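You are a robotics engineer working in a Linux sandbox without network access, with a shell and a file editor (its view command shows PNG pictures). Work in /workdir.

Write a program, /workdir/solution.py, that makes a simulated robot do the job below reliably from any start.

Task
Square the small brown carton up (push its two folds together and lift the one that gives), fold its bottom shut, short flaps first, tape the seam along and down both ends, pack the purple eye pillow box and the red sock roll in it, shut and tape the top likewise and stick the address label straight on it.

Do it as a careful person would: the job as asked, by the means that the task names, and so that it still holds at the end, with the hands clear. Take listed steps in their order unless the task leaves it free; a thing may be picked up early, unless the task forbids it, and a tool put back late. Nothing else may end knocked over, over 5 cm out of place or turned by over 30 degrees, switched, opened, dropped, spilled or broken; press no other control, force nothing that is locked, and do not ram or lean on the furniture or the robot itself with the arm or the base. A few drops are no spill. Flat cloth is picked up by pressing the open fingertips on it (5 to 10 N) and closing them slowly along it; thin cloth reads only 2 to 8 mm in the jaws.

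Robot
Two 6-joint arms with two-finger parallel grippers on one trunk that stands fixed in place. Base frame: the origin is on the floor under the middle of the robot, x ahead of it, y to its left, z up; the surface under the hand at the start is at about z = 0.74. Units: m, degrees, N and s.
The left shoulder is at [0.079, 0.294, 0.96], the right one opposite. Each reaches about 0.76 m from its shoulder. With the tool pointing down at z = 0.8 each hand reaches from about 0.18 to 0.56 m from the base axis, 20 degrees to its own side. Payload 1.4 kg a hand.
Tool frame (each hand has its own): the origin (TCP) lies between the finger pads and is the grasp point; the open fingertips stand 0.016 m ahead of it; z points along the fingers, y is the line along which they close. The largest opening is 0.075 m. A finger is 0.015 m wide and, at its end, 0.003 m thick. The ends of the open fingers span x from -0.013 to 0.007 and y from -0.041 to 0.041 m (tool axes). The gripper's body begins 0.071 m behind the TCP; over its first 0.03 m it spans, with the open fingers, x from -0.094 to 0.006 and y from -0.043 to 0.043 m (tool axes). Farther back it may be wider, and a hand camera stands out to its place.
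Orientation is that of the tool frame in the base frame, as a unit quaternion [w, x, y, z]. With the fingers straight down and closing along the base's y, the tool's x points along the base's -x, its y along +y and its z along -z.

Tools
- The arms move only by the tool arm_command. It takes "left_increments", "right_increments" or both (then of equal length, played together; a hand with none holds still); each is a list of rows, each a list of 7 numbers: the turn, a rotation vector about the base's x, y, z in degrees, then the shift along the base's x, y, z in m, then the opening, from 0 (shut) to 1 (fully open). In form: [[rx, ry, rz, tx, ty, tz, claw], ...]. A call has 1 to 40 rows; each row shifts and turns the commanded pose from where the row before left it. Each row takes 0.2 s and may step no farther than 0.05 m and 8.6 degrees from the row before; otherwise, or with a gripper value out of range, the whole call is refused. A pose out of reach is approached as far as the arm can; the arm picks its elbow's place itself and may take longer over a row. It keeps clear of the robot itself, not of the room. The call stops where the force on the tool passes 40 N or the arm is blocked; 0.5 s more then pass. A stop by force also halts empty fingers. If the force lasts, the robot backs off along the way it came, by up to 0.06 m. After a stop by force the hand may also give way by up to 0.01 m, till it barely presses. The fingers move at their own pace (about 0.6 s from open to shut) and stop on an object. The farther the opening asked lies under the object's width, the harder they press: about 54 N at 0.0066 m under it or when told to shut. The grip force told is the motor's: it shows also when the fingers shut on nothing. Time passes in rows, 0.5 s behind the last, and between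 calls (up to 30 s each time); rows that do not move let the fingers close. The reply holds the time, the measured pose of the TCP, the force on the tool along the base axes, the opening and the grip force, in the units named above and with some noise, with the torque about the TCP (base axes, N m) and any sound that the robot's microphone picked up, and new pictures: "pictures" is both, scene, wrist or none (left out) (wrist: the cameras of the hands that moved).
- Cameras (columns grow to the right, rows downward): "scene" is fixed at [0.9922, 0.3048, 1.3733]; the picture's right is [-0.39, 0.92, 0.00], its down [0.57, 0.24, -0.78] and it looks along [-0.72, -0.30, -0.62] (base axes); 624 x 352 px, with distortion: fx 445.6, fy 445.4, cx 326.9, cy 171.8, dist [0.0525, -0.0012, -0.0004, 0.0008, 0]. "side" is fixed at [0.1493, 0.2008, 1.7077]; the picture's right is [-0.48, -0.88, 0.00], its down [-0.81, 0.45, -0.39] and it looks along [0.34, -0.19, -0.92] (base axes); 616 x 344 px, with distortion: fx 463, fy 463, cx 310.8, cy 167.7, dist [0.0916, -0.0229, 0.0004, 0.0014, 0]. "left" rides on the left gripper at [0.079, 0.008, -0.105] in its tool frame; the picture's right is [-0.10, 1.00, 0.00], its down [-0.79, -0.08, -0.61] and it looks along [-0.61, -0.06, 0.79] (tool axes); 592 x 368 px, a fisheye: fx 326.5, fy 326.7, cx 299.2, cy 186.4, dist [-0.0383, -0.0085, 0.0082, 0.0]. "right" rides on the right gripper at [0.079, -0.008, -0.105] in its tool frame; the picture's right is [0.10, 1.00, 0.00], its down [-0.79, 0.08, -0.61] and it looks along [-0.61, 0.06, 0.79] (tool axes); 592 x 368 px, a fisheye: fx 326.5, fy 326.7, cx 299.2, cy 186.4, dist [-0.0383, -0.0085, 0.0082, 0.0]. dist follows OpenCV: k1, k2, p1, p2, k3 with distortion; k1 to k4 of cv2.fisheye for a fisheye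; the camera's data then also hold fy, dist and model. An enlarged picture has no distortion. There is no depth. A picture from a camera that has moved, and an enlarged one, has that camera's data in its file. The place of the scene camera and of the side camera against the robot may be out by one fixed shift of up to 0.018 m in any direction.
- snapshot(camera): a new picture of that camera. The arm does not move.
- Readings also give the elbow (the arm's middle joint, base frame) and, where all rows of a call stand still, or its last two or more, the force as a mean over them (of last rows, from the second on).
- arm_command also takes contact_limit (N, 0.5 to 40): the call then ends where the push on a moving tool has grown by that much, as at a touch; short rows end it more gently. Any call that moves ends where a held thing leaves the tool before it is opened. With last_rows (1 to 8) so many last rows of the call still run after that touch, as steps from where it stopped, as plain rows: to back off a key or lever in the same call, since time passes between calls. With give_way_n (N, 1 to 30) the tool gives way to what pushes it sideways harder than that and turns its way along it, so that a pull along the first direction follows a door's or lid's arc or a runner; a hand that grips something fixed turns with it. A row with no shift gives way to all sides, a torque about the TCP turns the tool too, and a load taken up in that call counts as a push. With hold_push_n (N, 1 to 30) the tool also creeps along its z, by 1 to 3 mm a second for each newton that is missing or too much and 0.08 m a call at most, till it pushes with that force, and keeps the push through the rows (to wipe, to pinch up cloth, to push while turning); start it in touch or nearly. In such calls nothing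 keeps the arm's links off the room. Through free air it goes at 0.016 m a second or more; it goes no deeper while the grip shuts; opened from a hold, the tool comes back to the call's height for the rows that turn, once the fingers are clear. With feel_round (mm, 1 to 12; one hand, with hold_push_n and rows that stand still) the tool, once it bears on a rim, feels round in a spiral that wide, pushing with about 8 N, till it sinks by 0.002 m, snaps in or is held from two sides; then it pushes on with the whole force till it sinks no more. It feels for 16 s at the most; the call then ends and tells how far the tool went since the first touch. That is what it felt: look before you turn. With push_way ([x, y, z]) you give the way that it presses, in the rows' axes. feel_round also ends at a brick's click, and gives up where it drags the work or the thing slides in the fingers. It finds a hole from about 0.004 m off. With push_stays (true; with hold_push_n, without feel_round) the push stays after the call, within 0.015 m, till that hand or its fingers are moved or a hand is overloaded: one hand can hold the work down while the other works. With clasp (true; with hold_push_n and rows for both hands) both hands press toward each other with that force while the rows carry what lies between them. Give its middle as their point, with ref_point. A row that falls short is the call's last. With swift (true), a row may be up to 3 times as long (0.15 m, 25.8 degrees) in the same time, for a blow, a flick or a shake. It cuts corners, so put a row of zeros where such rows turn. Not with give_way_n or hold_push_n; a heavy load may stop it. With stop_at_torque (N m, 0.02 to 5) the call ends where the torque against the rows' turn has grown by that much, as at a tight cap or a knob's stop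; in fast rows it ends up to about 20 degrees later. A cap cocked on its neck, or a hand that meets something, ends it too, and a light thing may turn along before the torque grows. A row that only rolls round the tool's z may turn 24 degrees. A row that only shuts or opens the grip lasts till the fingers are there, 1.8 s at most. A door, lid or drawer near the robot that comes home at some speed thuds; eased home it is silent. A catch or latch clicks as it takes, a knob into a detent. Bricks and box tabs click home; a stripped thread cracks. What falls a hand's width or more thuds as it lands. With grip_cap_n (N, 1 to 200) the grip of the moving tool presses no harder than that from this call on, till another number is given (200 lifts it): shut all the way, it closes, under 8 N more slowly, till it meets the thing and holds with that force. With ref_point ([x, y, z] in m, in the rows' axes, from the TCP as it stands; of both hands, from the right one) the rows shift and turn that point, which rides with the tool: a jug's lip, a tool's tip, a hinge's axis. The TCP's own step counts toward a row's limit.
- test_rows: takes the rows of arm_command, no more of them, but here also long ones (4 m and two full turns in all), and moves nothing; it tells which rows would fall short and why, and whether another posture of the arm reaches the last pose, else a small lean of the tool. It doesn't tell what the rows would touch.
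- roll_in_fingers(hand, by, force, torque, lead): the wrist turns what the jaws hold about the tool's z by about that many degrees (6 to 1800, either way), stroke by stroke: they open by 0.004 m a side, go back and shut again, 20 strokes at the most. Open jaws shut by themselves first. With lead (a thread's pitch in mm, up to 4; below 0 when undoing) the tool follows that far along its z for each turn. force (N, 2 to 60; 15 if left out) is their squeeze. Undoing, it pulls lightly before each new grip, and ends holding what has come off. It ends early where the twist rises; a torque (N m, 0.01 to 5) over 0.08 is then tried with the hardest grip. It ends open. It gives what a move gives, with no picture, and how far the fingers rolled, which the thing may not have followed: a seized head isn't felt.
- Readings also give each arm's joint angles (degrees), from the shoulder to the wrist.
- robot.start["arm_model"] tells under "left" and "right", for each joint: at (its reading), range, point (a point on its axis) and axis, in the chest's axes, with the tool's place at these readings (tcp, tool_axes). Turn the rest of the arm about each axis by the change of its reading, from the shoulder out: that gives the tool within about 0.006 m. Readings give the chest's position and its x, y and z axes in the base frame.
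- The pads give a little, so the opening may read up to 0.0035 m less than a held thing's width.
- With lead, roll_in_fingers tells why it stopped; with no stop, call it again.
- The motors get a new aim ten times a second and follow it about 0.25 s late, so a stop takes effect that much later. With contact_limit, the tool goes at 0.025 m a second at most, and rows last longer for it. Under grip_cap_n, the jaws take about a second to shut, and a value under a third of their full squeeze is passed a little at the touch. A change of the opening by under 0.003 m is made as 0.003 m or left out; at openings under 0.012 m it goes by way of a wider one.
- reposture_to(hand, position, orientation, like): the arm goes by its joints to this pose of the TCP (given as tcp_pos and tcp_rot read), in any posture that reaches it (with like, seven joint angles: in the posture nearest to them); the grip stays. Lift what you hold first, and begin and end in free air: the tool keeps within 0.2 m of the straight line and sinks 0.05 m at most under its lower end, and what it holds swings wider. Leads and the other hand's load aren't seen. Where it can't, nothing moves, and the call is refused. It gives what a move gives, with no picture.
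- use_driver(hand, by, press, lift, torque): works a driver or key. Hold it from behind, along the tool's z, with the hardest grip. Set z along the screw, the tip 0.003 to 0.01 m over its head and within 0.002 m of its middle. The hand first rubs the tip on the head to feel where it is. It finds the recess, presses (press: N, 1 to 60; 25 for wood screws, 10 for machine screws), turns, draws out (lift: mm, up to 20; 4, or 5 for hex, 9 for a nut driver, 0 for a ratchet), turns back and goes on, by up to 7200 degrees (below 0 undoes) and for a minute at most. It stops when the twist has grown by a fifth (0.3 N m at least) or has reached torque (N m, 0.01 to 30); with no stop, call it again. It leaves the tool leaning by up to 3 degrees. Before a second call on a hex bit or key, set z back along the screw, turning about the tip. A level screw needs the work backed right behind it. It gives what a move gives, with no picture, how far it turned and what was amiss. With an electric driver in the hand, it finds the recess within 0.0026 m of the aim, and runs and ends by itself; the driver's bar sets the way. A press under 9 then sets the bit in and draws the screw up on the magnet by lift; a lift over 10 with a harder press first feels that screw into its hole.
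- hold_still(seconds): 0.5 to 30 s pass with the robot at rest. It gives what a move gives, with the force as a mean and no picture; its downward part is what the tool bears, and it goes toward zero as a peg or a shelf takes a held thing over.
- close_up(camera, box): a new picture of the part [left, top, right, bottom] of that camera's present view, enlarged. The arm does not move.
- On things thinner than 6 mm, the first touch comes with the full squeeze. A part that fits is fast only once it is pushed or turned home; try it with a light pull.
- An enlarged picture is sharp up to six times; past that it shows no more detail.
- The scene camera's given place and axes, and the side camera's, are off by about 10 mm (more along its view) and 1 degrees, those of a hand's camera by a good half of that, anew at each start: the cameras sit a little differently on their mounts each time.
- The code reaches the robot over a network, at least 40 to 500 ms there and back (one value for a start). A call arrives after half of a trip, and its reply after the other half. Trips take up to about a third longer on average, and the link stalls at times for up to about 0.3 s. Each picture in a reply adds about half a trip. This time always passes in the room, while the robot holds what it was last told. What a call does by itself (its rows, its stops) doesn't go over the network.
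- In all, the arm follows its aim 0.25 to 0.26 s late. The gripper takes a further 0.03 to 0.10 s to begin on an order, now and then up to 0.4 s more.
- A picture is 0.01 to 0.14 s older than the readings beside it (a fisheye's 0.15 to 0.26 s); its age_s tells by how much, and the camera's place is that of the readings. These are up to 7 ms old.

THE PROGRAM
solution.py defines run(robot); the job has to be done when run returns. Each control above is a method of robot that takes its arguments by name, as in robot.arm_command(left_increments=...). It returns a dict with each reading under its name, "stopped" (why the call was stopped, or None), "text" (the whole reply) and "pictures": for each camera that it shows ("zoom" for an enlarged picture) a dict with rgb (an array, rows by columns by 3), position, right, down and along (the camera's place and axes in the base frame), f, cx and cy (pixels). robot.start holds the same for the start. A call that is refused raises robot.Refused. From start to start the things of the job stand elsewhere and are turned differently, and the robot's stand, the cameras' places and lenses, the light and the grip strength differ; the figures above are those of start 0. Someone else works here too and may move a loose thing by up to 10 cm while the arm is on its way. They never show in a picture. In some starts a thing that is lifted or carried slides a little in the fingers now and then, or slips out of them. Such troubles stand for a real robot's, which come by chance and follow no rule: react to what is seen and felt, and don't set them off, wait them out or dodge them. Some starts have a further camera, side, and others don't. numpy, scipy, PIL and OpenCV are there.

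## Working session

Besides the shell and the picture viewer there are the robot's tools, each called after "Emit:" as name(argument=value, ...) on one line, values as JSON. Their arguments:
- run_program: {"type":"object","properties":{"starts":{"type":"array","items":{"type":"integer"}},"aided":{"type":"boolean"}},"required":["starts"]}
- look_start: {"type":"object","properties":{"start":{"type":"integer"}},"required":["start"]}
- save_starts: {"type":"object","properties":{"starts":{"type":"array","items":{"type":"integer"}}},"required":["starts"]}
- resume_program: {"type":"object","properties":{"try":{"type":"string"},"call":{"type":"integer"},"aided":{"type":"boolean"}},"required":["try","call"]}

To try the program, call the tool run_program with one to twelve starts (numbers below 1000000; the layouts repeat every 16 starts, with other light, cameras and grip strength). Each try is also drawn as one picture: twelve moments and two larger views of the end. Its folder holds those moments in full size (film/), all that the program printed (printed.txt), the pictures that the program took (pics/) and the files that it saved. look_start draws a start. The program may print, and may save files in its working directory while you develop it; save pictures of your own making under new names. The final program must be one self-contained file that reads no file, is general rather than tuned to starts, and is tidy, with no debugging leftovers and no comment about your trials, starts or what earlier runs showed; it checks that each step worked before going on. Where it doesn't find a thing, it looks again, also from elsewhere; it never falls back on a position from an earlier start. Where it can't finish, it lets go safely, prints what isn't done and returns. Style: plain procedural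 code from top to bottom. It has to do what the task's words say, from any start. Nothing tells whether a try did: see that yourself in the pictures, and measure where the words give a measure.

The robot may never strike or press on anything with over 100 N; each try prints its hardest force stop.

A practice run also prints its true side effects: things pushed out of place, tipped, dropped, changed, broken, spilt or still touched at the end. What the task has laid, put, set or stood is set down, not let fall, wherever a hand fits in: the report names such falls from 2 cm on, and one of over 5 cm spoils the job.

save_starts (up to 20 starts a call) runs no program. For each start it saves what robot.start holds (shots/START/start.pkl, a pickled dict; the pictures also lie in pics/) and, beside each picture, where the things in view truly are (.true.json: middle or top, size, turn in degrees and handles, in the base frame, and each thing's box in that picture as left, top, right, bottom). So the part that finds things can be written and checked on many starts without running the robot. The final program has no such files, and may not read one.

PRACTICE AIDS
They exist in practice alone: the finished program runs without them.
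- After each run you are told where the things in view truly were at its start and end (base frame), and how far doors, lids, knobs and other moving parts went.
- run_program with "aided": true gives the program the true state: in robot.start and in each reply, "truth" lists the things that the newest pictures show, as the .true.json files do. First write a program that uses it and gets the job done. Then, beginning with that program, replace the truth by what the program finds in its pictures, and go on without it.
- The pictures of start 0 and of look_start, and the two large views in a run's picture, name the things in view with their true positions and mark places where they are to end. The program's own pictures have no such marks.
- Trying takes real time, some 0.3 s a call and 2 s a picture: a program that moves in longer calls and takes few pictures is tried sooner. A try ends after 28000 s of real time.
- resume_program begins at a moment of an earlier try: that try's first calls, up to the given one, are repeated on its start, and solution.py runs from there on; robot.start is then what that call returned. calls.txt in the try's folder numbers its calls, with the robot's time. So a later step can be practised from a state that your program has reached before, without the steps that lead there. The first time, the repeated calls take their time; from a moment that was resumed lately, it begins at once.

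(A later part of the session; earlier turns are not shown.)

```bash
cd /workdir; cat dev/a_base.py dev/b_move.py
```

```text
import math
import numpy as np
import cv2
from scipy.optimize import least_squares
from scipy.spatial.transform import Rotation

TABLE = 0.74
SIGN = {"left": 1.0, "right": -1.0}
LOW = np.array([-148.0, -88.0, 2.0, -88.0, 2.0, -118.0])
HIGH = np.array([173.0, 118.0, 175.0, 88.0, 178.0, 118.0])
EX, EY, EZ = np.eye(3)


def vec(*a):
    return np.array(a, float)


def unit(v):
    v = np.asarray(v, float)
    return v / np.linalg.norm(v)


def turn(axis, degrees):
    return cv2.Rodrigues(unit(axis) * math.radians(degrees))[0]


def rot(v):
    return cv2.Rodrigues(np.asarray(v, float))[0]


def unrot(R):
    return Rotation.from_matrix(R).as_rotvec()


def pose(R, p):
    T = np.eye(4)
    T[:3, :3], T[:3, 3] = R, p
    return T


def inv(T):
    return pose(T[:3, :3].T, -T[:3, :3].T @ T[:3, 3])


def apply(T, p):
    return np.asarray(p, float) @ T[:3, :3].T + T[:3, 3]


def aim(z, x):
    """Tool axes with the fingers along z and the camera's side towards x."""
    z = unit(z)
    x = unit(np.asarray(x, float) - z * np.dot(x, z))
    return np.column_stack([x, np.cross(z, x), z])


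def links(hand, q):
    """Frames of the six links and of the tool, for joint angles in degrees."""
    s = SIGN[hand]
    T = pose(turn(EZ, -s * q[0]), (0.06, 0.3 * s, 0.96))
    out = [T]
    for shift, axis, angle in (((0.02, 0, 0), EY, q[1]), ((0, 0, 0.264), EY, q[2] - 90),
                               ((0.245, 0, 0.06), EY, q[3]), ((0.074, 0, 0), EZ, s * (q[4] - 90)),
                               ((0, 0, 0), EX, -s * q[5])):
        T = T @ pose(turn(axis, angle), shift)
        out.append(T)
    out.append(T @ pose(aim(EX, -EZ), (0.1663, 0, -0.044)))
    return out


def joints_for(hand, T):
    """Joint angles for a tool pose, and the margin (degrees) to the nearest limit."""
    s = SIGN[hand]
    w = apply(T, (-0.044, 0, -0.1663)) - (0.06, 0.3 * s, 0.96)
    yaw = math.atan2(w[1], w[0])
    R = turn(EZ, -math.degrees(yaw)) @ T[:3, :3]
    side = math.asin(np.clip(R[1, 2], -1, 1))
    pitch = math.atan2(-R[2, 2], R[0, 2])
    x = (turn(EY, math.degrees(pitch)) @ turn(EZ, math.degrees(side))).T @ R[:, 0]
    roll = math.atan2(x[1], -x[2])
    r = math.hypot(w[0], w[1]) - 0.02 - 0.074 * math.cos(pitch)
    h = w[2] + 0.074 * math.sin(pitch)
    upper, fore, d = 0.264, math.hypot(0.245, 0.06), math.hypot(r, h)
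    far = max(0.0, d - (upper + fore))
    bend = math.acos(np.clip((d * d - upper ** 2 - fore ** 2) / (2 * upper * fore), -1, 1))
    q1 = math.degrees(math.atan2(r, h) - math.atan2(fore * math.sin(bend), upper + fore * math.cos(bend)))
    q2 = math.degrees(bend + math.atan2(0.06, 0.245))
    q = vec(-s * math.degrees(yaw), q1, q2, math.degrees(pitch) - q1 - q2 + 90,
            90 + s * math.degrees(side), -s * math.degrees(roll))
    margin = min(np.min(q - LOW), np.min(HIGH - q), math.degrees(bend) - 15 - 1000 * far)
    return q, margin


def read_pose(reply, hand):
    w, x, y, z = reply[hand + "_tcp_rot"]
    return pose(Rotation.from_quat([x, y, z, w]).as_matrix(), reply[hand + "_tcp_pos"])


def read_joints(reply, hand):
    return np.array(reply[hand + "_joint angles"], float)[[0, 1, 3, 4, 5, 6]]


# ---------------------------------------------------------------- motion
# Poses are true ones in the base frame; S["errors"] turns them into what each arm reads.

S = {}
OTHER = {"left": "right", "right": "left"}
TIP = vec(0, 0, 0.013)


class Trouble(Exception):
    pass


def begin(robot):
    S.clear()
    S.update(robot=robot, reply=robot.start, claw={h: 1.0 for h in SIGN}, load={h: None for h in SIGN},
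             errors={h: np.zeros(18) for h in SIGN}, things={}, brown={})
    S["goal"] = {h: tool(h) for h in SIGN}


def stand(hand, errors):
    shoulder = pose(np.eye(3), (0.06, 0.3 * SIGN[hand], 0.96))
    return shoulder @ pose(rot(np.radians(errors[6:9])), errors[9:12] / 1000) @ inv(shoulder)


def true_links(hand, q, errors=None):
    errors = S["errors"][hand] if errors is None else errors
    return stand(hand, errors) @ np.array(links(hand, q + errors[:6]))


def joints(hand, T):
    """The joint readings at which the tool truly is at T, and their margin to the limits."""
    errors = S["errors"][hand]
    q = joints_for(hand, inv(stand(hand, errors)) @ T)
    return q[0] - errors[:6], min(q[1] + 8, np.min(q[0] - errors[:6] - LOW), np.min(HIGH - q[0] + errors[:6]))


def tool(hand):
    return true_links(hand, joints_for(hand, read_pose(S["reply"], hand))[0])[-1]


def at_tip(R, p, point=TIP):
    return pose(R, np.asarray(p, float) - R @ point)


def shifted(T, d):
    return pose(T[:3, :3], T[:3, 3] + np.asarray(d, float))


def backed(T, d):
    return shifted(T, -d * T[:3, 2])


def between(A, B, t):
    R = rot(unrot(B[:3, :3] @ A[:3, :3].T) * t) @ A[:3, :3]
    return pose(R, A[:3, 3] + t * (B[:3, 3] - A[:3, 3]))


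def gap(A, B):
    return np.linalg.norm(B[:3, 3] - A[:3, 3]), math.degrees(np.linalg.norm(unrot(B[:3, :3] @ A[:3, :3].T)))


def command_pose(hand, T):
    return links(hand, np.clip(joints(hand, T)[0], LOW + 1, HIGH - 1))[-1]


def move(paths, claw=None, step=0.02, wait=0, **options):
    """Leads the hands through their lists of poses together; returns why it stopped, or None."""
    paths = {h: (list(p) if isinstance(p, list) else [p]) for h, p in paths.items()}
    for h, c in (claw or {}).items():
        S["claw"][h] = c
        paths.setdefault(h, [S["goal"][h]])
    track = {h: [S["goal"][h]] for h in paths}
    for k in range(max(len(p) for p in paths.values())):
        legs = {h: (track[h][-1], p[min(k, len(p) - 1)]) for h, p in paths.items()}
        gaps = [gap(*leg) for leg in legs.values()]
        n = max(1, math.ceil(max(max(d / step, a / min(7.5, 300 * step)) for d, a in gaps) - 1e-6))
        for h, leg in legs.items():
            track[h] += [between(*leg, (i + 1) / n) for i in range(n)]
    rows = {}
    for h, poses in track.items():
        told = [command_pose(h, T) for T in poses + poses[-1:] * wait]
        rows[h] = [np.r_[np.degrees(unrot(B[:3, :3] @ A[:3, :3].T)), B[:3, 3] - A[:3, 3], S["claw"][h]].round(7).tolist()
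                   for A, B in zip(told, told[1:])]
    for k in range(0, len(rows[h]), 40):
        S["reply"] = S["robot"].arm_command(**{h + "_increments": r[k:k + 40] for h, r in rows.items()}, **options)
        if S["reply"]["stopped"]:
            S["goal"].update({h: tool(h) for h in paths})
            if "contact_limit" not in options:
                raise Trouble("a move was stopped: " + S["reply"]["stopped"][:120])
            return S["reply"]["stopped"]
    S["goal"].update({h: poses[-1] for h, poses in track.items()})
    return None


def settle(targets, tries=3, tolerance=0.002):
    """In free air, takes out what the soft joints leave between the aim and the tool."""
    for _ in range(tries):
        off = {h: T for h, T in targets.items() if max(gap(tool(h), T)[0] / tolerance, gap(tool(h), T)[1] / 1.5) > 1}
        if not off:
            break
        S["goal"].update({h: tool(h) for h in off})
        move(off)


def hand_balls(width):
    """Balls (x, y, z, radius) that cover a hand, in its tool frame."""
    balls = [(-0.044, 0, -0.12, 0.036), (-0.044, 0, -0.165, 0.042), (0.088, 0, -0.12, 0.018),
             (0.055, 0, -0.124, 0.012), (0.025, 0, -0.127, 0.012), (0, 0, -0.128, 0.012)]
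    for s in (-1, 1):
        y = s * width / 2
        balls += [(-0.001, y + s * 0.002, 0.009, 0.006), (-0.005, y + s * 0.003, -0.006, 0.01),
                  (-0.011, y + s * 0.005, -0.025, 0.015), (-0.008, y + s * 0.01, -0.05, 0.016),
                  (-0.036, y + s * 0.01, -0.05, 0.016)]
        balls += [(x, s * max(width / 2 + 0.012, 0.029), -0.08, 0.022) for x in (-0.008, -0.044, -0.08)]
    return np.array(balls)


def arm_balls(hand, q):
    frames = true_links(hand, q)
    balls = hand_balls(0.075 * S["claw"][hand])
    if S["load"][hand] is not None:
        balls = np.vstack([balls, S["load"][hand]])
    parts = [(frames[6], balls),
             (frames[3], np.array([(0, 0, 0, 0.042), (0.03, 0, 0.04, 0.035), (0.074, 0, 0.045, 0.038)])),
             (frames[2], np.array([(0, 0, 0, 0.05)] + [(x, 0, 0.06, 0.04) for x in (0.02, 0.08, 0.14, 0.2)])),
             (frames[1], np.array([(0, 0, z, 0.045) for z in (0.07, 0.135, 0.2)]))]
    return np.vstack([np.column_stack([apply(T, b[:, :3]), b[:, 3]]) for T, b in parts])


def room(balls, slabs):
    """The least distance between balls and slabs."""
    T, half = np.array([s[0] for s in slabs]), np.array([s[1] for s in slabs])
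    d = np.abs(np.einsum("sbi,sij->sbj", balls[None, :, :3] - T[:, None, :3, 3], T[:, :3, :3])) - half[:, None]
    return (np.linalg.norm(np.maximum(d, 0), axis=2) + np.minimum(d.max(2), 0) - balls[:, 3]).min()


def clearance(hand, q, skip=(), other=None):
    """How far an arm keeps from the table, the things on it, the robot's plate and the other arm."""
    balls = arm_balls(hand, q)
    slabs = [(pose(np.eye(3), (0.02, 0, 0.88)), vec(0.11, 0.39, 0.03))]
    slabs += [s for name, thing in S["things"].items() if name not in skip for s in thing]
    least = room(balls[:-3], slabs)
    if "table" not in skip:
        least = min(least, (balls[:, 2] - balls[:, 3]).min() - TABLE)
    if "arm" not in skip:
        other = arm_balls(OTHER[hand], joints(OTHER[hand], S["goal"][OTHER[hand]])[0]) if other is None else other
        apart = np.linalg.norm(balls[:, None, :3] - other[None, :, :3], axis=2) - balls[:, None, 3] - other[None, :, 3]
        least = min(least, apart.min() - 0.01)
    return least


def route(hand, T, skip=(), spare=0.025):
    """Poses that lead the hand by its joints to T, clear of everything; None where there is no way."""
    a, b = joints(hand, S["goal"][hand])[0], joints(hand, T)[0]
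    a, b = np.clip(a, LOW + 1.5, HIGH - 1.5), np.clip(b, LOW + 1.5, HIGH - 1.5)
    other = arm_balls(OTHER[hand], joints(OTHER[hand], S["goal"][OTHER[hand]])[0])
    weight = vec(1, 1, 0.9, 0.5, 0.4, 0.25)
    ends = [(q, clearance(hand, q, skip, other) - 0.002) for q in (a, b)]

    def free(q):
        need = min([spare] + [c + 0.0012 * np.linalg.norm((q - e) * weight) for e, c in ends])
        return clearance(hand, q, skip, other) >= need

    def line(p, q):
        n = max(1, math.ceil(np.linalg.norm((q - p) * weight) / 2.5))
        return [p + (q - p) * (k + 1) / n for k in range(n)]

    def open_line(p, q):
        points = line(p, q)
        return all(free(x) for k in (4, 2, 1, 3, 0) for x in points[k::5])

    way = [a, b]
    if not open_line(a, b):
        chance = np.random.default_rng(0)
        trees = [[(a, None)], [(b, None)]]
        for k in range(1500):
            side = k % 2
            centre = (a, b, (a + b) / 2 - (0, 25, 10, 0, 0, 0))[chance.integers(3)]
            q = np.clip(centre + chance.normal(size=6) * chance.uniform(3, 30) / weight ** 0.7, LOW + 5, HIGH - 5)
            q[2] = max(q[2], 35)
            near = [min(t, key=lambda node: np.linalg.norm((node[0] - q) * weight)) for t in trees]
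            if not free(q) or not open_line(near[side][0], q):
                continue
            trees[side].append((q, near[side]))
            if open_line(q, near[1 - side][0]):
                way = [q]
                while near[0]:
                    way, near[0] = [near[0][0]] + way, near[0][1]
                while near[1]:
                    way, near[1] = way + [near[1][0]], near[1][1]
                break
        else:
            return None
        for _ in range(25):
            i, j = sorted(chance.uniform(0, len(way) - 1, 2))
            p, q = (way[int(t)] + (way[int(t) + 1] - way[int(t)]) * (t % 1) for t in (i, j))
            if int(i) != int(j) and open_line(p, q):
                way = way[:int(i) + 1] + [p, q] + way[int(j) + 1:]
    points = [x for p, q in zip(way, way[1:]) for x in line(p, q)]
    poses, last = [], S["goal"][hand]
    for P, following in zip(*(lambda c: (c, c[1:]))([true_links(hand, q)[-1] for q in points])):
        d, angle = gap(last, following)
        if d > 0.04 or angle > 7.4:
            poses.append(P)
            last = P
    return poses + [T]


def travel(hand, T, claw=None, skip=(), step=0.04, exact=False):
    if claw is not None:
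        S["claw"][hand], claw = max(claw, S["claw"][hand]), {hand: claw}
    poses = route(hand, T, skip) or route(hand, T, skip, 0.008)
    if poses is None:
        raise Trouble(f"the {hand} arm finds no clear way")
    move({hand: poses}, claw, step)
    settle({hand: T}, *((3, 0.002) if exact else (1, 0.012)))


def reach(hand, T, claw=None, skip=()):
    """Travels to T; where things are near, by way of a pose over it from which the hand comes down slowly."""
    over = shifted(T, 0.05 * EZ)
    if clearance(hand, joints(hand, T)[0], ("carton", "arm")) < 0.05 and joints(hand, over)[1] > 4:
        travel(hand, over, claw, skip)
        move({hand: T}, step=0.012)
    else:
        travel(hand, T, claw, skip)
```

```bash
cd /workdir; cat dev/f_carton.py dev/dbg.py
```

```text
# ---------------------------------------------------------------- handling the carton

CLASP = 0.7


def note_carton(T=None, skew=None, flaps=None):
    carton = S.setdefault("carton", {})
    carton.update({k: v for k, v in dict(T=T, skew=skew, flaps=flaps).items() if v is not None})
    S["things"]["carton"] = carton_slabs(carton["T"], carton["skew"], carton["flaps"])


def tip(hand):
    return apply(tool(hand), TIP)


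def ease(hand, poses, skip=("carton", "table", "arm")):
    """How comfortably an arm follows these poses: below 0 it cannot, 1 is ample."""
    found = [joints(hand, T) for T in poses]
    margin = min(m for _, m in found)
    jump = max([np.abs(a[0] - b[0]).max() for a, b in zip(found, found[1:])], default=0)
    if margin < 4 or jump > 70:
        return min(margin - 4, 70 - jump) / 20 - 1
    return min((margin - 4) / 20, (min(clearance(hand, q, skip) for q, _ in found) - 0.005) / 0.02, 1) + margin / 1000


def square_up():
    """Pushes the flat carton's folds together, lifts the one that gives, and bends the walls well past square."""
    T = S["carton"]["T"]
    across, ahead = T[:3, 0], T[:3, 2]
    fold = apply(T, (LENGTH / 2, 0, 0)) * (1, 1, 0) + TABLE * EZ - 0.005 * ahead

    def arc(angle, radius, rise=0.0):
        angle = math.radians(angle)
        return fold - across * (LENGTH + radius * math.cos(angle)) + EZ * (0.002 + radius * math.sin(angle) + rise)

    spots = {"left": fold + 0.012 * across + 0.012 * EZ, "right": fold - (LENGTH + WIDTH + 0.016) * across + 0.014 * EZ}
    R = {}
    for hand, lean in (("left", -0.7), ("right", 1.0)):
        options = [aim(across * lean - EZ + ahead * forward, -ahead) for forward in (0, 0.15, 0.3, 0.45, 0.6, 0.8)]
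        points = [spots[hand] - 0.03 * EZ] + [arc(a, 0.138) for a in (45, 90, 135) if hand == "right"]
        R[hand] = max(options, key=lambda R: min(18, min(joints(hand, at_tip(R, p))[1] for p in points)))
        travel(hand, at_tip(R[hand], spots[hand] + 0.08 * EZ), 0.0 if hand == "left" else 0.09)

    def go(left, right, **options):
        for hand, (push, rise) in (("left", left), ("right", right)):
            spots[hand] = spots[hand] - SIGN[hand] * push * across + rise * EZ
        move({hand: at_tip(R[hand], spots[hand]) for hand in SIGN}, **options)

    go((0, 0), (0, 0))
    settle({hand: at_tip(R[hand], spots[hand]) for hand in SIGN})
    go((0, -0.025), (0, -0.02), step=0.005)
    go((0.02, 0), (0.035, 0), step=0.005)
    go((0.01, 0), (0.01, 0.05), step=0.005)
    upright = dict(R)
    R = {hand: turn(ahead, -5 * SIGN[hand]) @ R[hand] for hand in SIGN}
    go((0.025, 0), (0.03, 0.012), step=0.005, wait=3)
    R = upright
    fold = fold + across * ((tip("left") - fold) @ across - 0.004)
    left = at_tip(R["left"], fold - 0.011 * across - 0.013 * EZ)
    rising = [(30, 0.115, 0.03), (45, 0.13, 0.02), (60, 0.135, 0.01), (75, 0.135), (90, 0.135), (100, 0.135)]
    move({"left": left, "right": [at_tip(R["right"], arc(*a)) for a in rising]}, step=0.008)
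    move({"left": [shifted(left, 0.02 * across + 0.04 * EZ), shifted(left, 0.08 * across + 0.17 * EZ)]})
    move({"right": [at_tip(R["right"], arc(a, 0.138)) for a in range(105, 136, 6)]}, step=0.01, wait=36)
    move({"right": [at_tip(R["right"], arc(a, 0.152, 0.008)) for a in range(125, 60, -10)]}, step=0.012)
    move({"right": shifted(S["goal"]["right"], -0.05 * across + 0.03 * EZ)})
    note_carton(shifted(T, across * ((fold - apply(T, (LENGTH / 2, 0, 0))) @ across)), 80)


def wall_grips(outward, up):
    """Tool poses, in the carton's frame, that set both fingertips on a short wall, and how safely each holds."""
    grips = []
    for spin in range(0, 360, 10):
        along = turn(outward, spin) @ EZ
        free = vec(0, WIDTH / 2 - 0.022, HEIGHT / 2 - 0.024) - np.abs(np.cross(outward, along)) * (0.075 * CLASP / 2)
        higher = np.maximum(free, 0) * np.clip(up.round(), -1, 1)
        for lean, side in ((20, 1), (30, 1), (40, 1), (48, 1), (20, -1), (32, -1)):
            c, s = math.cos(math.radians(lean)), math.sin(math.radians(lean))
            R = aim(along * s - outward * c, -side * (outward * s + along * c))
            for share in (0, 1):
                K = at_tip(R, outward * (LENGTH / 2 + BOARD) + share * higher, vec(0.007 * side, 0, 0.015))
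                grips.append((K, 1 - 0.2 * math.sin(math.radians(spin)) ** 2 - 0.15 * share))
    return grips


def carton_room(T):
    """How far the carton, at this pose, keeps from the other things."""
    points = np.vstack([box_corners(slab) for slab in carton_slabs(T, 90, S["carton"]["flaps"])])
    return room(np.c_[points, np.zeros(len(points))], [s for name, thing in S["things"].items() if name != "carton" for s in thing])


def plan_carry(way):
    """The best grips on the two short walls for leading the carton through these poses, and their ease."""
    plan, worst, claws = {}, min(carton_room(T) for T in way[1:]) / 0.02, dict(S["claw"])
    S["claw"].update(left=CLASP, right=CLASP)
    for hand in SIGN:
        outward = EX * SIGN[hand] * np.sign(way[0][1, 0])
        options = [(30, K, worth) for K, worth in wall_grips(outward, way[0][2, :3] + way[-1][2, :3])]
        for T in (way[0], way[-2], way[1], way[-1]):
            options = [(min(m, joints(hand, T @ shifted(K, -0.015 * outward))[1]), K, worth) for m, K, worth in options]
            options = [o for o in options if o[0] > 5]
        best = (-1, None)
        for margin, K, worth in sorted(options, key=lambda o: -(min(o[0], 24) - 4) * o[2]):
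            if (min(margin, 24) - 4) / 20 * worth > best[0]:
                clear = shifted(K, 0.03 * outward)
                poses = [way[0] @ clear, way[-1] @ clear]
                rating = min(ease(hand, [T], ("carton", "arm")) for T in poses)
                if worth * rating > best[0]:
                    rating = min(rating, ease(hand, [T @ K for T in way], ("carton", "arm")))
                    best = max(best, (worth * rating, K), key=lambda o: o[0])
        plan[hand], worst = (best[1], outward), min(worst, best[0])
    S["claw"].update(claws)
    return worst, way, plan


def resting(R, x, y):
    """The carton's pose on the table at x, y, turned so."""
    corners = np.vstack([box_corners(slab) for slab in carton_slabs(pose(R, (0, 0, 0)), 90, S["carton"]["flaps"])])
    return pose(R, (x, y, TABLE - corners[:, 2].min()))


def squared_to(R, yaw):
    """R set flat on its nearest side, with the carton's length turned by yaw from across the robot."""
    now = math.degrees(math.atan2(-R[0, 0] * np.sign(R[1, 0]), abs(R[1, 0])))
    return turn(EZ, yaw) @ (turn(EZ, -now) @ R).round()


def carrying_way(A, B):
    n = max(1, math.ceil(gap(A, B)[1] / 15))
    turning = [between(A, B, k / n) for k in range(n + 1)]
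    top = max(resting(T[:3, :3], 0, 0)[2, 3] for T in turning) + 0.022
    return [A] + [shifted(T, EZ * (top - T[2, 3])) for T in turning] + [B]


def carry(way, plan, squeeze=0.016):
    """Clasps the carton between both hands, leads it through the poses and sets it down at the last."""
    def grips(T, out):
        return {hand: T @ shifted(K, out * outward) for hand, (K, outward) in plan.items()}

    for hand, T in grips(way[0], 0.03).items():
        reach(hand, T, CLASP)
    move(grips(way[0], 0.012), step=0.012)
    settle(grips(way[0], 0.012))
    move(grips(way[0], -squeeze), step=0.006, wait=2)
    rel("clasp")
    held = [grips(T, -squeeze) for T in way[1:-1] + [shifted(way[-1], 0.015 * EZ)]]
    move({hand: [g[hand] for g in held] for hand in SIGN}, step=0.014)
    rel("carried")
    move(grips(shifted(way[-1], -0.006 * EZ), -squeeze), step=0.005, wait=1)
    rel("down")
    move(grips(way[-1], 0.008), step=0.008)
    move(grips(way[-1], 0.03))
    note_carton(way[-1], 90)


def spots_on_mat(xs, ys):
    return [(S["mat"][0] + x, S["mat"][1] + y) for x in xs for y in ys]


def shift_carton(yaw, x, y):
    T = S["carton"]["T"]
    rating, way, plan = plan_carry(carrying_way(T, resting(squared_to(T[:3, :3], yaw), x, y)))
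    print("shift", yaw, x, y, rating)
    if rating < 0:
        raise Trouble("the carton cannot be taken where it stands")
    carry(way, plan)


def tip_over():
    """Turns the carton by a quarter, so that the side that faces the robot comes to the top."""
    def plan_from(A):
        R = turn(EY, 90) @ squared_to(A[:3, :3], 0)
        ends = [resting(R, max(S["mat"][0] - 0.05, A[0, 3] - back), A[1, 3]) for back in (0.02, 0.06)]
        return max((plan_carry(carrying_way(A, B)) for B in ends), key=lambda p: p[0])

    rating, way, plan = plan_from(S["carton"]["T"])
    print("here", rating)
    if rating < 0.2:
        R = squared_to(S["carton"]["T"][:3, :3], 0)
        places = [(plan_from(resting(R, *p))[0] - abs(p[1] - S["mat"][1]), p) for p in spots_on_mat((-0.02, 0.02), (-0.06, -0.03, 0, 0.03, 0.06))]
        print(np.array([(r, *p) for r, p in places]).round(2).tolist())
        if max(places)[0] > rating + 0.1:
            shift_carton(0, *max(places)[1])
            see_carton()
            rating, way, plan = plan_from(S["carton"]["T"])
    print("tip", rating)
    if rating < 0:
        raise Trouble("there is no room to turn the carton over")
    carry(way, plan)
    see_carton()


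# ---- development helpers
import pickle, time
from PIL import Image
np.set_printoptions(precision=4, suppress=True, linewidth=200)
def shot(name, cam, box=None):
    r = S['robot'].snapshot(camera=cam) if box is None else S['robot'].close_up(camera=cam, box=[int(b) for b in box])
    p = dict(list(r['pictures'].values())[0])
    Image.fromarray(p['rgb']).save(f'z_{name}.png')
    S['truth'] = r.get('truth')
    pickle.dump(dict(pic=p, reply={k: v for k, v in S['reply'].items() if k != 'pictures'}, truth=r.get('truth')), open(f'z_{name}.pkl', 'wb'))
    return p
def cam0(cam):
    if 'cams' not in S: S['cams'] = {}
    if cam not in S['cams']:
        S['cams'][cam] = S['robot'].start.get('pictures', {}).get(cam) or S['robot'].snapshot(camera=cam)['pictures'][cam]
    return S['cams'][cam]
def zoom(name, cam, centre, half):
    p = cam0(cam); T = camera_pose(p)
    c = project(p, T, np.array(centre, float)); h = half * p['f'] / np.linalg.norm(np.array(centre) - T[:3, 3])
    H, W = p['rgb'].shape[:2]
    return shot(name, cam, [max(0, c[0] - h), max(0, c[1] - h), min(W, c[0] + h), min(H, c[1] + h)])
def truth(name):
    for t in S.get('truth') or []:
        if t['name'].endswith(name): return t
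def angles():
    out = []
    for t in S.get('truth') or []:
        n = t['name'].replace('small brown carton', 'C')
        if 'now' in t: out.append(''.join(w[0] for w in n.split()[1:]) + '=%.0f' % t['now'])
        elif n == 'C': out.insert(0, 'C %s yaw %s tilt %s' % (t['centre'], t['yaw'], t['tilt']))
    return ' '.join(out[:1] + sorted(out[1:]))
def say(tag, *hands):
    r = S['reply']
    for h in hands:
        M, G = tool(h), S['goal'][h]
        print(tag, h[0], 't', r['time'], 'p', M[:3, 3], 'err', ((M[:3, 3] - G[:3, 3]) * 1000).round(1), round(gap(M, G)[1], 1), 'F', r[h + '_wrist_force'], 'w', r[h + '_grip_width'], 'm %.0f' % joints(h, M)[1], (r['stopped'] or '')[:90])
def log(*a):
    with open('log.txt', 'a') as f: f.write(' '.join(str(x) for x in a) + '\n')
print = log if not globals().get('OFFLINE') else print

def true_place():
    S['truth'] = S['robot'].start['truth']
    b = truth('back wall'); c = truth('back top flap')['centre']; a = truth('left wall')['centre']
    d = np.array(a) - b['centre']; yaw = math.degrees(math.atan2(d[1], d[0])) - 90
    m = np.array(b['centre']) + unit(d * (1, 1, 0)) * 0.075
    return vec(m[0], m[1], yaw)
def save_state(name='state'):
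    pickle.dump({k: v for k, v in S.items() if k not in ('robot', 'views', 'cams')} | {'reply': {k: v for k, v in S['reply'].items() if k != 'pictures'}}, open(name + '.pkl', 'wb'))
    print('STATE', name, 'time', S['reply']['time'])
def load_state(robot, path):
    S.clear(); S.update(pickle.load(open('/workdir/runs/' + path + '.pkl', 'rb'))); S['robot'] = Spy(robot)
    if 'left_tcp_pos' in robot.start: S['reply'] = robot.start
def draw_fit(v, slabs, C=None, inner=True, name=None):
    C = v['C'] if C is None else C
    im = v['pic']['rgb'].copy(); hid = v['hidden'] > 0; im[hid] = im[hid] // 4 * 3 + np.uint8([0, 0, 50])
    e = find_edges(v, C, slabs, 3, inner)
    if e:
        for f, n, o, w in zip(e['found'], e['normal'], e['offset'], e['weight']):
            u = f - n * o; cv2.circle(im, (int(round(u[0])), int(round(u[1]))), 1, (0, 255, 0) if w > 0 and abs(o) < 1.8 else (255, 0, 0), -1)
    if name: Image.fromarray(im).save(f'z_{name}.png')
    return im
def keep_view(name, hand):
    v = look(hand); Image.fromarray(v['pic']['rgb']).save(f'z_{name}.png')
    pickle.dump(dict(pic=dict(v['pic']), C=v['C'], T=v['T'], q=v['q'], hand=hand), open(f'z_{name}.pkl', 'wb')); return v
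def keep_zoom(name, hand, centre, half, aspect=0.65):
    p = cam0(hand); C = tool(hand) @ mount(hand, S['errors'][hand]); c = project(p, C, np.array(centre, float)); h = half * p['f'] / np.linalg.norm(centre - C[:3, 3])
    box = [int(x) for x in (max(0, c[0] - h), max(0, c[1] - h * aspect), min(591, c[0] + h), min(367, c[1] + h * aspect))]
    z = dict(list(S['robot'].close_up(camera=hand, box=box)['pictures'].values())[0]); Image.fromarray(z['rgb']).save(f'z_{name}.png')
    N = tool(hand) ; told = read_pose(S['reply'], hand) @ mount(hand, np.zeros(18))
    pickle.dump(dict(pic=z, C=C @ inv(told) @ camera_pose(z), T=N, hand=hand), open(f'z_{name}.pkl', 'wb'))
ROLLER_=vec(0.141,-0.0495,0)
NAMES=['front','left','back','right']
def true_carton(tr=None, quiet=True):
    """(T, skew, flaps) from the truth of the scene and side cameras."""
    if tr is None:
        tr = []
        for cam in ('scene', 'side'):
            try: tr += S['robot'].snapshot(camera=cam).get('truth') or []
            except Exception: pass
        S['truth'] = list({t['name']: t for t in tr}.values())
    d = {t['name'].replace('small brown carton ', ''): t for t in tr}
    old = S.get('carton') or dict(T=np.eye(4), skew=90, flaps=np.zeros(8))
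    skew = d['left wall']['now'] if 'left wall' in d else 180 - d['back wall']['now'] if 'back wall' in d else old['skew']
    flaps = np.array(old['flaps'], float); A, B = [], []
    names = [f'{n} {e} flap' for e in ('bottom', 'top') for n in NAMES]
    for k, n in enumerate(names):
        if n in d: flaps[k] = d[n]['now']
    sl = carton_slabs(np.eye(4), skew, flaps)
    for k, n in enumerate(names):
        if n in d:
            T, h = sl[4 + k]; A += [apply(T, (0, 0, -h[2])), T[:3, 3]]; B += [d[n]['pivot'], d[n]['centre']]
    for k, n in ((0, 'small brown carton'), (1, 'left wall'), (2, 'back wall'), (3, 'right wall')):
        if n in d: A.append(sl[k][0][:3, 3]); B.append(d[n]['centre'])
    A, B = np.array(A), np.array(B); u, _, v = np.linalg.svd((B - B.mean(0)).T @ (A - A.mean(0)))
    R = u @ np.diag([1, 1, np.linalg.det(u @ v)]) @ v; T = pose(R, B.mean(0) - R @ A.mean(0))
    if not quiet: print('fit', np.abs(apply(T, A) - B).max().round(4), len(A))
    return dict(T=T, skew=skew, flaps=flaps)
def tell(tag):
    c = true_carton(); T = c['T']
    print(tag, 't', S['reply']['time'], 'at', T[:3, 3].round(3), 'x', T[:3, 0].round(2), 'z', T[:3, 2].round(2), 'skew', round(c['skew'], 1), c['flaps'].round(0)); return c
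def true_things():
    for t in S['truth']:
        for key, name in (('tape gun', 'gun'), ('sock roll', 'sock'), ('pillow box', 'box'), ('feeder', 'feeder')):
            if t['name'].endswith(key):
                S['things'][name] = [(pose(turn(EZ, t['yaw']), t['centre']), np.array(t['size']) / 2)]
        if t['name'].endswith('address label') and t['centre'][2] < 0.82:
            S['things']['label'] = [(pose(turn(EZ, t['yaw']), t['centre']), vec(0.038, 0.057, 0.002))]
        if t['name'].endswith('leaflet'):
            S['things']['leaflet'] = [(pose(turn(EZ, t['yaw'] + 90) @ turn(EY, 20), vec(*t['centre']) + (-0.035, 0, 0)), vec(0.012, 0.21, 0.145))]
class Spy:
    def __init__(s, robot): s.r = robot; s.start = robot.start; s.Refused = getattr(robot, 'Refused', None); s.n = 0
    def __getattr__(s, k):
        f = getattr(s.r, k)
        def g(**a):
            out = f(**a); s.n += 1
            odd = [l for l in out['text'].split('\n') if l.strip() and not l.startswith(('time:', 'left_', 'right_', 'chest ', 'left joints', 'right joints', 'stops so far'))]
            if odd and k not in ('snapshot', 'close_up'): print('  !', s.n, out.get('time'), ' | '.join(odd)[:300])
            return out
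        return g
def rel(tag):
    c=tell(tag); T=c['T']
    for h in SIGN:
        M=inv(T)@tool(h); w=S['reply'][h+'_grip_width']/2
        print('    ',h[0],(apply(M,[(0.007,-w,0.015),(0.007,w,0.015)])*1000).round(0).astype(int).tolist(),'err',((tool(h)[:3,3]-S['goal'][h][:3,3])*1000).round(0),round(gap(tool(h),S['goal'][h])[1],1),'F',S['reply'][h+'_wrist_force'])
def see_carton():
    note_carton(**tell('see')); true_things()
```

```bash
cd /workdir; cat dev/c_cam.py dev/d_fit.py; cat dev/x16.py dev/x18.py dev/x10.py; cat b.sh v.sh l.sh
```

```text
# ---------------------------------------------------------------- cameras

def camera_pose(pic):
    u, _, v = np.linalg.svd(np.column_stack([pic["right"], pic["down"], pic["along"]]))
    return pose(u @ v, pic["position"])


def project(pic, T, points):
    """Pixels of base-frame points in a picture whose camera stands at T."""
    p = (np.asarray(points, float) - T[:3, 3]) @ T[:3, :3]
    k = pic.get("dist")
    if pic.get("model") == "fisheye":
        r = np.hypot(p[..., 0], p[..., 1]) + 1e-12
        a = np.arctan2(r, p[..., 2])
        s = a * (1 + k[0] * a ** 2 + k[1] * a ** 4 + k[2] * a ** 6 + k[3] * a ** 8) / r
        x, y = p[..., 0] * s, p[..., 1] * s
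    else:
        z = np.maximum(p[..., 2], 1e-3)
        x, y = p[..., 0] / z, p[..., 1] / z
        if k is not None:
            r = np.minimum(x * x + y * y, 2.0)
            s = 1 + k[0] * r + k[1] * r * r + k[4] * r ** 3
            x, y = (x * s + 2 * k[2] * x * y + k[3] * (r + 2 * x * x), y * s + k[2] * (r + 2 * y * y) + 2 * k[3] * x * y)
    return np.stack([pic["f"] * x + pic["cx"], pic.get("fy", pic["f"]) * y + pic["cy"]], -1)


def rays(pic, T, pixels):
    """Unit directions in the base frame that the pixels look along."""
    pixels = np.asarray(pixels, float)
    x = (pixels[..., 0] - pic["cx"]) / pic["f"]
    y = (pixels[..., 1] - pic["cy"]) / pic.get("fy", pic["f"])
    k = pic.get("dist")
    r = np.hypot(x, y) + 1e-12
    a = r.copy()
    if pic.get("model") == "fisheye":
        for _ in range(8):
            a = r / (1 + k[0] * a ** 2 + k[1] * a ** 4 + k[2] * a ** 6 + k[3] * a ** 8)
    else:
        for _ in range(0 if k is None else 8):
            a = r / (1 + k[0] * a ** 2 + k[1] * a ** 4 + k[4] * a ** 6)
        a = np.arctan(a)
    return np.stack([x / r * np.sin(a), y / r * np.sin(a), np.cos(a)], -1) @ T[:3, :3].T


def on_level(pic, T, pixels, z):
    d = rays(pic, T, pixels)
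    return T[:3, 3] + d * ((z - T[2, 3]) / np.minimum(d[..., 2:], -1e-3))


# ---------------------------------------------------------------- shapes, and fitting them to pictures

LENGTH, WIDTH, HEIGHT, BOARD, FLAP = 0.22, 0.15, 0.1015, 0.0035, 0.076


def carton_slabs(T, skew, flaps):
    """The carton's panels as (pose, half size): four walls, four bottom flaps, four top flaps.

    Its frame has x along the length, y from the front wall to the back wall and z from bottom to top.
    Walls and flaps go front, left, back, right; a flap is open at 0 degrees and shut at 90.
    """
    lean = vec(-math.cos(math.radians(skew)), math.sin(math.radians(skew)), 0) * WIDTH
    a, b = vec(-LENGTH / 2, -WIDTH / 2, 0), vec(LENGTH / 2, -WIDTH / 2, 0)
    corners = [a, b, b + lean, a + lean]
    walls, ends = [], [[], []]
    for k in range(4):
        p, q = corners[k], corners[(k + 1) % 4]
        along, size = unit(q - p), np.linalg.norm(q - p)
        inward = vec(-along[1], along[0], 0)
        middle = (p + q) / 2 - inward * BOARD / 2
        high = HEIGHT / 2 - BOARD * (k % 2)
        walls.append((T @ pose(np.column_stack([along, inward, EZ]), middle), vec(size / 2, BOARD / 2, high)))
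        for end, up in enumerate((-EZ, EZ)):
            angle = math.radians(flaps[4 * end + k])
            out = up * math.cos(angle) + inward * math.sin(angle)
            R = np.column_stack([along, np.cross(out, along), out])
            ends[end].append((T @ pose(R, middle + up * high + out * FLAP / 2),
                              vec(size / 2 - (0.005 if k % 2 else 0.001), BOARD / 2, FLAP / 2)))
    return walls + ends[0] + ends[1]


def cast(slabs, origin, directions):
    """Distance to the first slab along each ray (inf where there is none), and the normal there."""
    depth, normal = np.full(len(directions), np.inf), np.zeros((len(directions), 3))
    for T, half in slabs:
        o, d = (origin - T[:3, 3]) @ T[:3, :3], directions @ T[:3, :3]
        d = np.where(np.abs(d) < 1e-9, 1e-9, d)
        near, far = (-np.sign(d) * half - o) / d, (np.sign(d) * half - o) / d
        face, t = near.argmax(1), near.max(1)
        hit = (t < far.min(1)) & (t > 0) & (t < depth)
        depth[hit] = t[hit]
        normal[hit] = T[:3, :3].T[face[hit]] * -np.sign(d[hit, face[hit]])[:, None]
    return depth, normal


def slab_edges(half, spacing):
    """Points along a slab's edges in its own frame, with the edges' directions."""
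    points, ways = [], []
    for k in range(3):
        n = int(2 * half[k] / spacing)
        if n < 2:
            continue
        for s in (-1, 1):
            for t in (-1, 1):
                p = np.zeros((n, 3))
                p[:, k] = (np.arange(n) + 0.5) / n * 2 - 1
                p[:, (k + 1) % 3], p[:, (k + 2) % 3] = s, t
                points.append(p * half)
                ways.append(np.tile(np.eye(3)[k], (n, 1)))
    return np.vstack(points), np.vstack(ways)


def gripper_parts(width):
    """Corner points of the convex parts of a hand, in its tool frame."""
    def block(xs, ys, zs):
        return [(x, y, z) for x in xs for y in ys for z in zs]
    parts = []
    for s in (-1, 1):
        y = s * width / 2
        middle = block((-0.056, 0.008), (y, y + s * 0.026), (-0.055,))
        parts.append(block((-0.009, 0.007), (y, y + s * 0.003), (0.016,)) + middle)
        parts.append(middle + block((-0.094, 0.008), (y, y + s * 0.028), (-0.065, -0.075)))
    side = max(0.045, width / 2 + 0.028)
    parts.append(block((-0.094, 0.008), (-side, side), (-0.068, -0.1)))
    parts.append(block((-0.085, -0.012), (-0.032, 0.032), (-0.1, -0.2)))
    parts.append(block((-0.012, 0.102), (-0.014, 0.014), (-0.106, -0.136)))
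    return [np.array(p) for p in parts]


def hull_mask(pic, C, parts):
    """The pixels that convex parts, given by their corners in the base frame, cover."""
    mask = np.zeros(pic["rgb"].shape[:2], np.uint8)
    t = np.linspace(0, 1, 5)[:, None, None, None]
    for p in parts:
        p = (p[:, None] * t + p[None] * (1 - t)).reshape(-1, 3)
        p = p[(p - C[:3, 3]) @ C[:3, 2] > 0.012]
        if len(p) > 2:
            cv2.fillConvexPoly(mask, cv2.convexHull(np.clip(project(pic, C, p), -5000, 5000).astype(np.int32)), 1)
    return mask


def grow(mask, n):
    return cv2.dilate(mask.astype(np.uint8), cv2.getStructuringElement(cv2.MORPH_ELLIPSE, (2 * n + 1, 2 * n + 1))) > 0


def tint(rgb):
    """Logarithms of red over green and of blue over green, which shade hardly changes."""
    v = np.log(np.asarray(rgb, np.float32) + 6)
    return np.stack([v[..., 0] - v[..., 1], v[..., 2] - v[..., 1]], -1)


def sample(image, pixels):
    pixels = np.asarray(pixels, np.float32)
    flat = pixels.reshape(-1, 2)
    flat = np.vstack([flat, np.zeros((-len(flat) % 512, 2), np.float32)]).reshape(-1, 512, 2)
    out = cv2.remap(image, flat[..., 0], flat[..., 1], cv2.INTER_LINEAR, borderMode=cv2.BORDER_REPLICATE)
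    return out.reshape(-1, *image.shape[2:])[:pixels.size // 2].reshape(pixels.shape[:-1] + image.shape[2:])


def find_edges(view, C, slabs, reach, inner=False, spacing=0.01):
    """Pairs points on the slabs' visible edges with the edges that the picture shows near them."""
    pic, eye = view["pic"], C[:3, 3]
    parts = [slab_edges(half, spacing) for _, half in slabs]
    index = np.concatenate([np.full(len(p), k) for k, (p, _) in enumerate(parts)])
    local = np.vstack([p for p, _ in parts])
    world = np.vstack([apply(T, p) for (T, _), (p, _) in zip(slabs, parts)])
    way = np.vstack([w @ T[:3, :3].T for (T, _), (_, w) in zip(slabs, parts)])
    at = project(pic, C, world)
    along = project(pic, C, world + 0.001 * way) - at
    along /= np.linalg.norm(along, axis=1, keepdims=True) + 1e-9
    normal = along[:, ::-1] * (1, -1)
    far = np.linalg.norm(world - eye, axis=1)
    rows, columns = pic["rgb"].shape[:2]
    keep = ((world - eye) @ C[:3, 2] > 0.02) & (at > 3).all(1) & (at < (columns - 4, rows - 4)).all(1)
    keep &= cast(slabs, eye, (world - eye) / far[:, None])[0] > far - 0.001
    index, local, at, along, normal, far = (v[keep] for v in (index, local, at, along, normal, far))
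    if not len(at):
        return None
    (d0, n0), (d1, n1) = (cast(slabs, eye, rays(pic, C, at + s * 0.7 * normal)) for s in (-1, 1))
    normal[np.isinf(d0)] *= -1
    outline = np.isinf(d0) != np.isinf(d1)
    outline &= np.isinf(cast(slabs, eye, rays(pic, C, at + 4 * normal))[0])
    keep = outline.copy()
    if inner:
        (d2, n2), (d3, n3) = (cast(slabs, eye, rays(pic, C, at + s * 5 * normal)) for s in (-1, 1))
        both = np.isfinite(d0) & np.isfinite(d1) & np.isfinite(d2) & np.isfinite(d3)
        with np.errstate(invalid="ignore"):
            keep |= both & ((np.abs(d0 - d1) > 0.012) | (((n0 * n1).sum(1) < 0.8) & ((n2 * n3).sum(1) < 0.8)))
    index, local, at, along, normal, far, outline = (v[keep] for v in (index, local, at, along, normal, far, outline))
    if not len(at):
        return None
    steps = np.arange(-reach - 3, reach + 4)
    grid = (at[:, None, None] + normal[:, None, None] * steps[None, :, None, None]
            + along[:, None, None] * np.arange(-2, 3)[None, None, :, None])
    colour, like, hidden = (sample(view[k], grid).mean(2) for k in ("tone", "like", "hidden"))
    hidden = np.maximum(hidden, ((grid < 0) | (grid > (columns - 1, rows - 1))).any((2, 3)))
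    change = np.linalg.norm(colour[:, 2:] - colour[:, :-2], axis=2)
    strong = change[:, 2:-2]
    peak = (strong >= change[:, 1:-3]) & (strong >= change[:, 3:-1])
    inside, outside = like[:, :-6], like[:, 6:]
    worth = np.where(outline[:, None], np.clip(inside - outside, 0.03, 1) * inside, 0.5 * np.minimum(inside, outside))
    seen = (hidden[:, :-6] < 0.1) & (hidden[:, 6:] < 0.1) & (hidden[:, 3:-3] < 0.1)
    score = np.minimum(strong / 0.12, 1) * worth * peak * seen * np.exp(-0.5 * (steps[3:-3] / reach) ** 2)
    best, n = score.argmax(1), np.arange(len(at))
    a, b, c = (change[n, best + k] for k in (1, 2, 3))
    offset = steps[3:-3][best] + np.clip(0.5 * (a - c) / np.minimum(a - 2 * b + c, -1e-6), -0.5, 0.5)
    weight = score[n, best]
    return dict(index=index, local=local, normal=normal, found=at + normal * offset[:, None], offset=offset,
                weight=np.where(weight > 0.08, np.sqrt(weight), 0), outline=outline, open=seen[:, reach])


def edge_misses(view, C, slabs, edges):
    T = np.array([T for T, _ in slabs])[edges["index"]]
    world = np.einsum("nij,nj->ni", T[:, :3, :3], edges["local"]) + T[:, :3, 3]
    return ((project(view["pic"], C, world) - edges["found"]) * edges["normal"]).sum(1)


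def fit_edges(views, model, x0, spread, reaches=(24, 16, 10, 6, 4, 3), inner=False, centre=None):
    """Moves the numbers x, each within about its spread, till model(x) lies on the pictures' edges.

    model(x) gives the slabs and each view's camera pose. Returns x and the share of edges that agree.
    """
    x, spread = np.array(x0, float), np.array(spread, float)
    centre = x.copy() if centre is None else np.array(centre, float)
    for reach in reaches:
        slabs, cameras = model(x)
        found = [find_edges(v, C, slabs, reach, inner and reach <= 6) for v, C in zip(views, cameras)]
        if all(e is None for e in found):
            return x, 0.0
        weight, outline, shown = (np.concatenate([e[k] for e in found if e]) for k in ("weight", "outline", "open"))

        def misses(x):
            slabs, cameras = model(x)
            return np.concatenate([edge_misses(v, C, slabs, e) for v, C, e in zip(views, cameras, found) if e])
        r = misses(x)
        J = np.column_stack([(misses(x + 0.01 * d) - r) / 0.01 for d in np.diag(spread)])
        u, step = (x - centre) / spread, np.zeros(len(x))
        for scale in np.geomspace(reach, max(0.8, reach / 5), 8):
            w = weight ** 2 / (1 + ((r + J @ step) / scale) ** 2) ** 2 / max(1.5, reach / 4) ** 2
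            step = -np.linalg.solve((J.T * w) @ J + np.eye(len(x)), (J.T * w) @ r + u)
        x += step * spread
    agree = (np.abs(misses(x)) < 2) & (weight > 0)
    return x, (agree & outline & shown).sum() / max(20, (outline & shown).sum())
def run(robot):
    load_state(robot,'019_start0/state'); cam0('scene'); S['mat']=(0.44,-0.055); see_carton()
    t=time.time(); tip_over(); print(time.time()-t); save_state(); zoom(0,'scene',S['carton']['T'][:3,3],0.3)
def run(robot):
    begin(Spy(robot)); calibrate(); print('mat',S['mat'],S['carton']['T'][:3,3]); S['things'].pop('clutter')
    S['things']['leaflet']=[(pose(turn(EY,20),(S['mat'][0]+0.24,S['mat'][1],0.87)),vec(0.012,0.3,0.145))]
    see_carton(); save_state('calibrated')
    square_up(); see_carton(); save_state('squared')
    tip_over(); save_state()
ROLLER=vec(0.141,-0.0495,0)
def gun_at(p,f,g):
    f=unit(f); u=-EZ*math.cos(math.radians(g))-f*math.sin(math.radians(g)); w=np.cross(EZ,f); R=np.column_stack([u,np.cross(w,u),w])
    return pose(R,np.array(p)-R@ROLLER)
def gunpose():
    t=truth('tape gun'); return pose(turn(EZ,t['yaw']),t['centre'])
def run(robot):
    load_state(robot,'007_start0/state'); cam0('scene'); cam0('side')
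    S['things']['clutter']=[(pose(np.eye(3),(0.5,0,TABLE)),vec(0.3,0.8,0.06))]
    G=pose(turn(EZ,5),(0.459,-0.448,0.769))
    b=math.radians(20); H=pose(aim((math.sin(b),0,-math.cos(b)),-EX),vec(-0.055,-0.0165,-0.007))
    T=G@H; travel('right',backed(T,0.09),0.8,exact=True)
    move({'right':T},step=0.015); settle({'right':T})
    move({},{'right':0},wait=4)
    G=pose(turn(EZ,60),(0.48,-0.46,0.769)); P=G@H
    move({'right':[shifted(T,(0,0,0.07)),shifted(P,(0,0,0.07)),shifted(P,(0,0,0.01))]},step=0.015); say('park','right')
    move({},{'right':0.8},wait=3); move({'right':backed(P,0.1)})
    zoom(0,'side',G[:3,3],0.2); print(truth('tape gun')); G=gunpose()
    b=math.radians(15); H=pose(aim((math.sin(b),0,-math.cos(b)),EX),vec(-0.045,-0.0165,-0.007))
    T=G@H; print(joints('right',T)); travel('right',backed(T,0.09),0.8,exact=True)
    move({'right':T},step=0.015); settle({'right':T}); say('at','right')
    move({},{'right':0},wait=4); H=inv(G)@tool('right')
    move({'right':shifted(T,(0,0,0.15))},step=0.015); say('up','right')
    f=vec(-1,1,0); f=unit(f); p=vec(0.53,-0.19,0.751+0.0125)
    S['things'].pop('clutter'); S['load']['right']=np.array([np.r_[apply(inv(H),c),r] for c,r in (((0.035,0.009,0),0.062),((0.141,-0.05,0),0.03),((-0.14,-0.016,0),0.025))])
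    L=at_tip(aim((0.3,-0.5,-1),-EX),(0.47,0.1,0.745)); travel('left',shifted(L,(0,0,0.05)),0.0); move({'left':shifted(L,(0,0,-0.03))})
    A=gun_at(p+(0,0,0.06),f,20)@H; print(joints('right',A))
    travel('right',A,exact=True); say('vert','right')
    S['H']=H; save_state()
    zoom(1,'scene',p+(0,0,0.15),0.2); print(truth('tape gun'), (tool('right')@inv(H))[:3,3])
    move({'right':gun_at(p+(0,0,-0.025),f,20)@H},step=0.008); say('press','right'); print(apply(tool('right')@inv(H),ROLLER))
    zoom(2,'scene',p+f*0.03,0.08)
    for k,d in enumerate((0.04,0.1,0.17)):
        move({'right':gun_at(p+f*d+(0,0,-0.025),f,20)@H},step=0.008); say('drag','right'); print(S['reply']['right_moment'],apply(tool('right')@inv(H),ROLLER))
        zoom(3+k,'scene',p+f*0.06,0.12)
    move({'right':gun_at(p+f*d+(0,0,0.06),f,20)@H},step=0.008); say('lift','right'); print(S['reply']['right_moment'],apply(tool('right')@inv(H),ROLLER))
    zoom(6,'scene',p+f*0.08+(0,0,0.02),0.12)
    move({'right':gun_at(p+f*(d-0.03),f,20)@H},step=0.008); say('down','right')
    zoom(7,'scene',p+f*0.08+(0,0,0.02),0.12)
    move({'right':gun_at(p+f*(d-0.03)+(0,0,0.05),f,-60)@H},step=0.008); say('tilt','right'); print(S['reply']['right_moment'],apply(tool('right')@inv(H),ROLLER))
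    zoom(8,'scene',p+f*0.08+(0,0,0.02),0.12)
    print([t['name'] for t in S['truth'] if 'carton' not in t['name']])
#!/bin/bash
# b.sh xNN : build solution.py from parts + experiment
cd /workdir/dev; cat [a-h]_*.py dbg.py $1.py > ../solution.py; python3 -m py_compile ../solution.py
#!/bin/bash
# v.sh [cols] [scale] [glob] [dir]: montage of z_*.png of the newest run, print its log
cd /workdir; d=${4:-$(ls -dt runs/* | head -1)}; echo $d $(date +%H:%M); cat $d/log.txt | cut -c1-230 | tail -${N:-70}; tail -1 $d/calls.txt
python3 mont.py /tmp/a.png ${1:-3} ${2:-1} $(ls -tr $d/z_${3:-*}.png | sort -V)
#!/bin/bash
# l.sh n [lines]: logs of the newest n runs
cd /workdir; for d in $(ls -dt runs/* | head -$1 | sort); do echo "== $d $(tail -1 $d/calls.txt)"; cut -c1-${W:-200} $d/log.txt | grep -E "${G:-.}" | tail -${2:-20}; done
```

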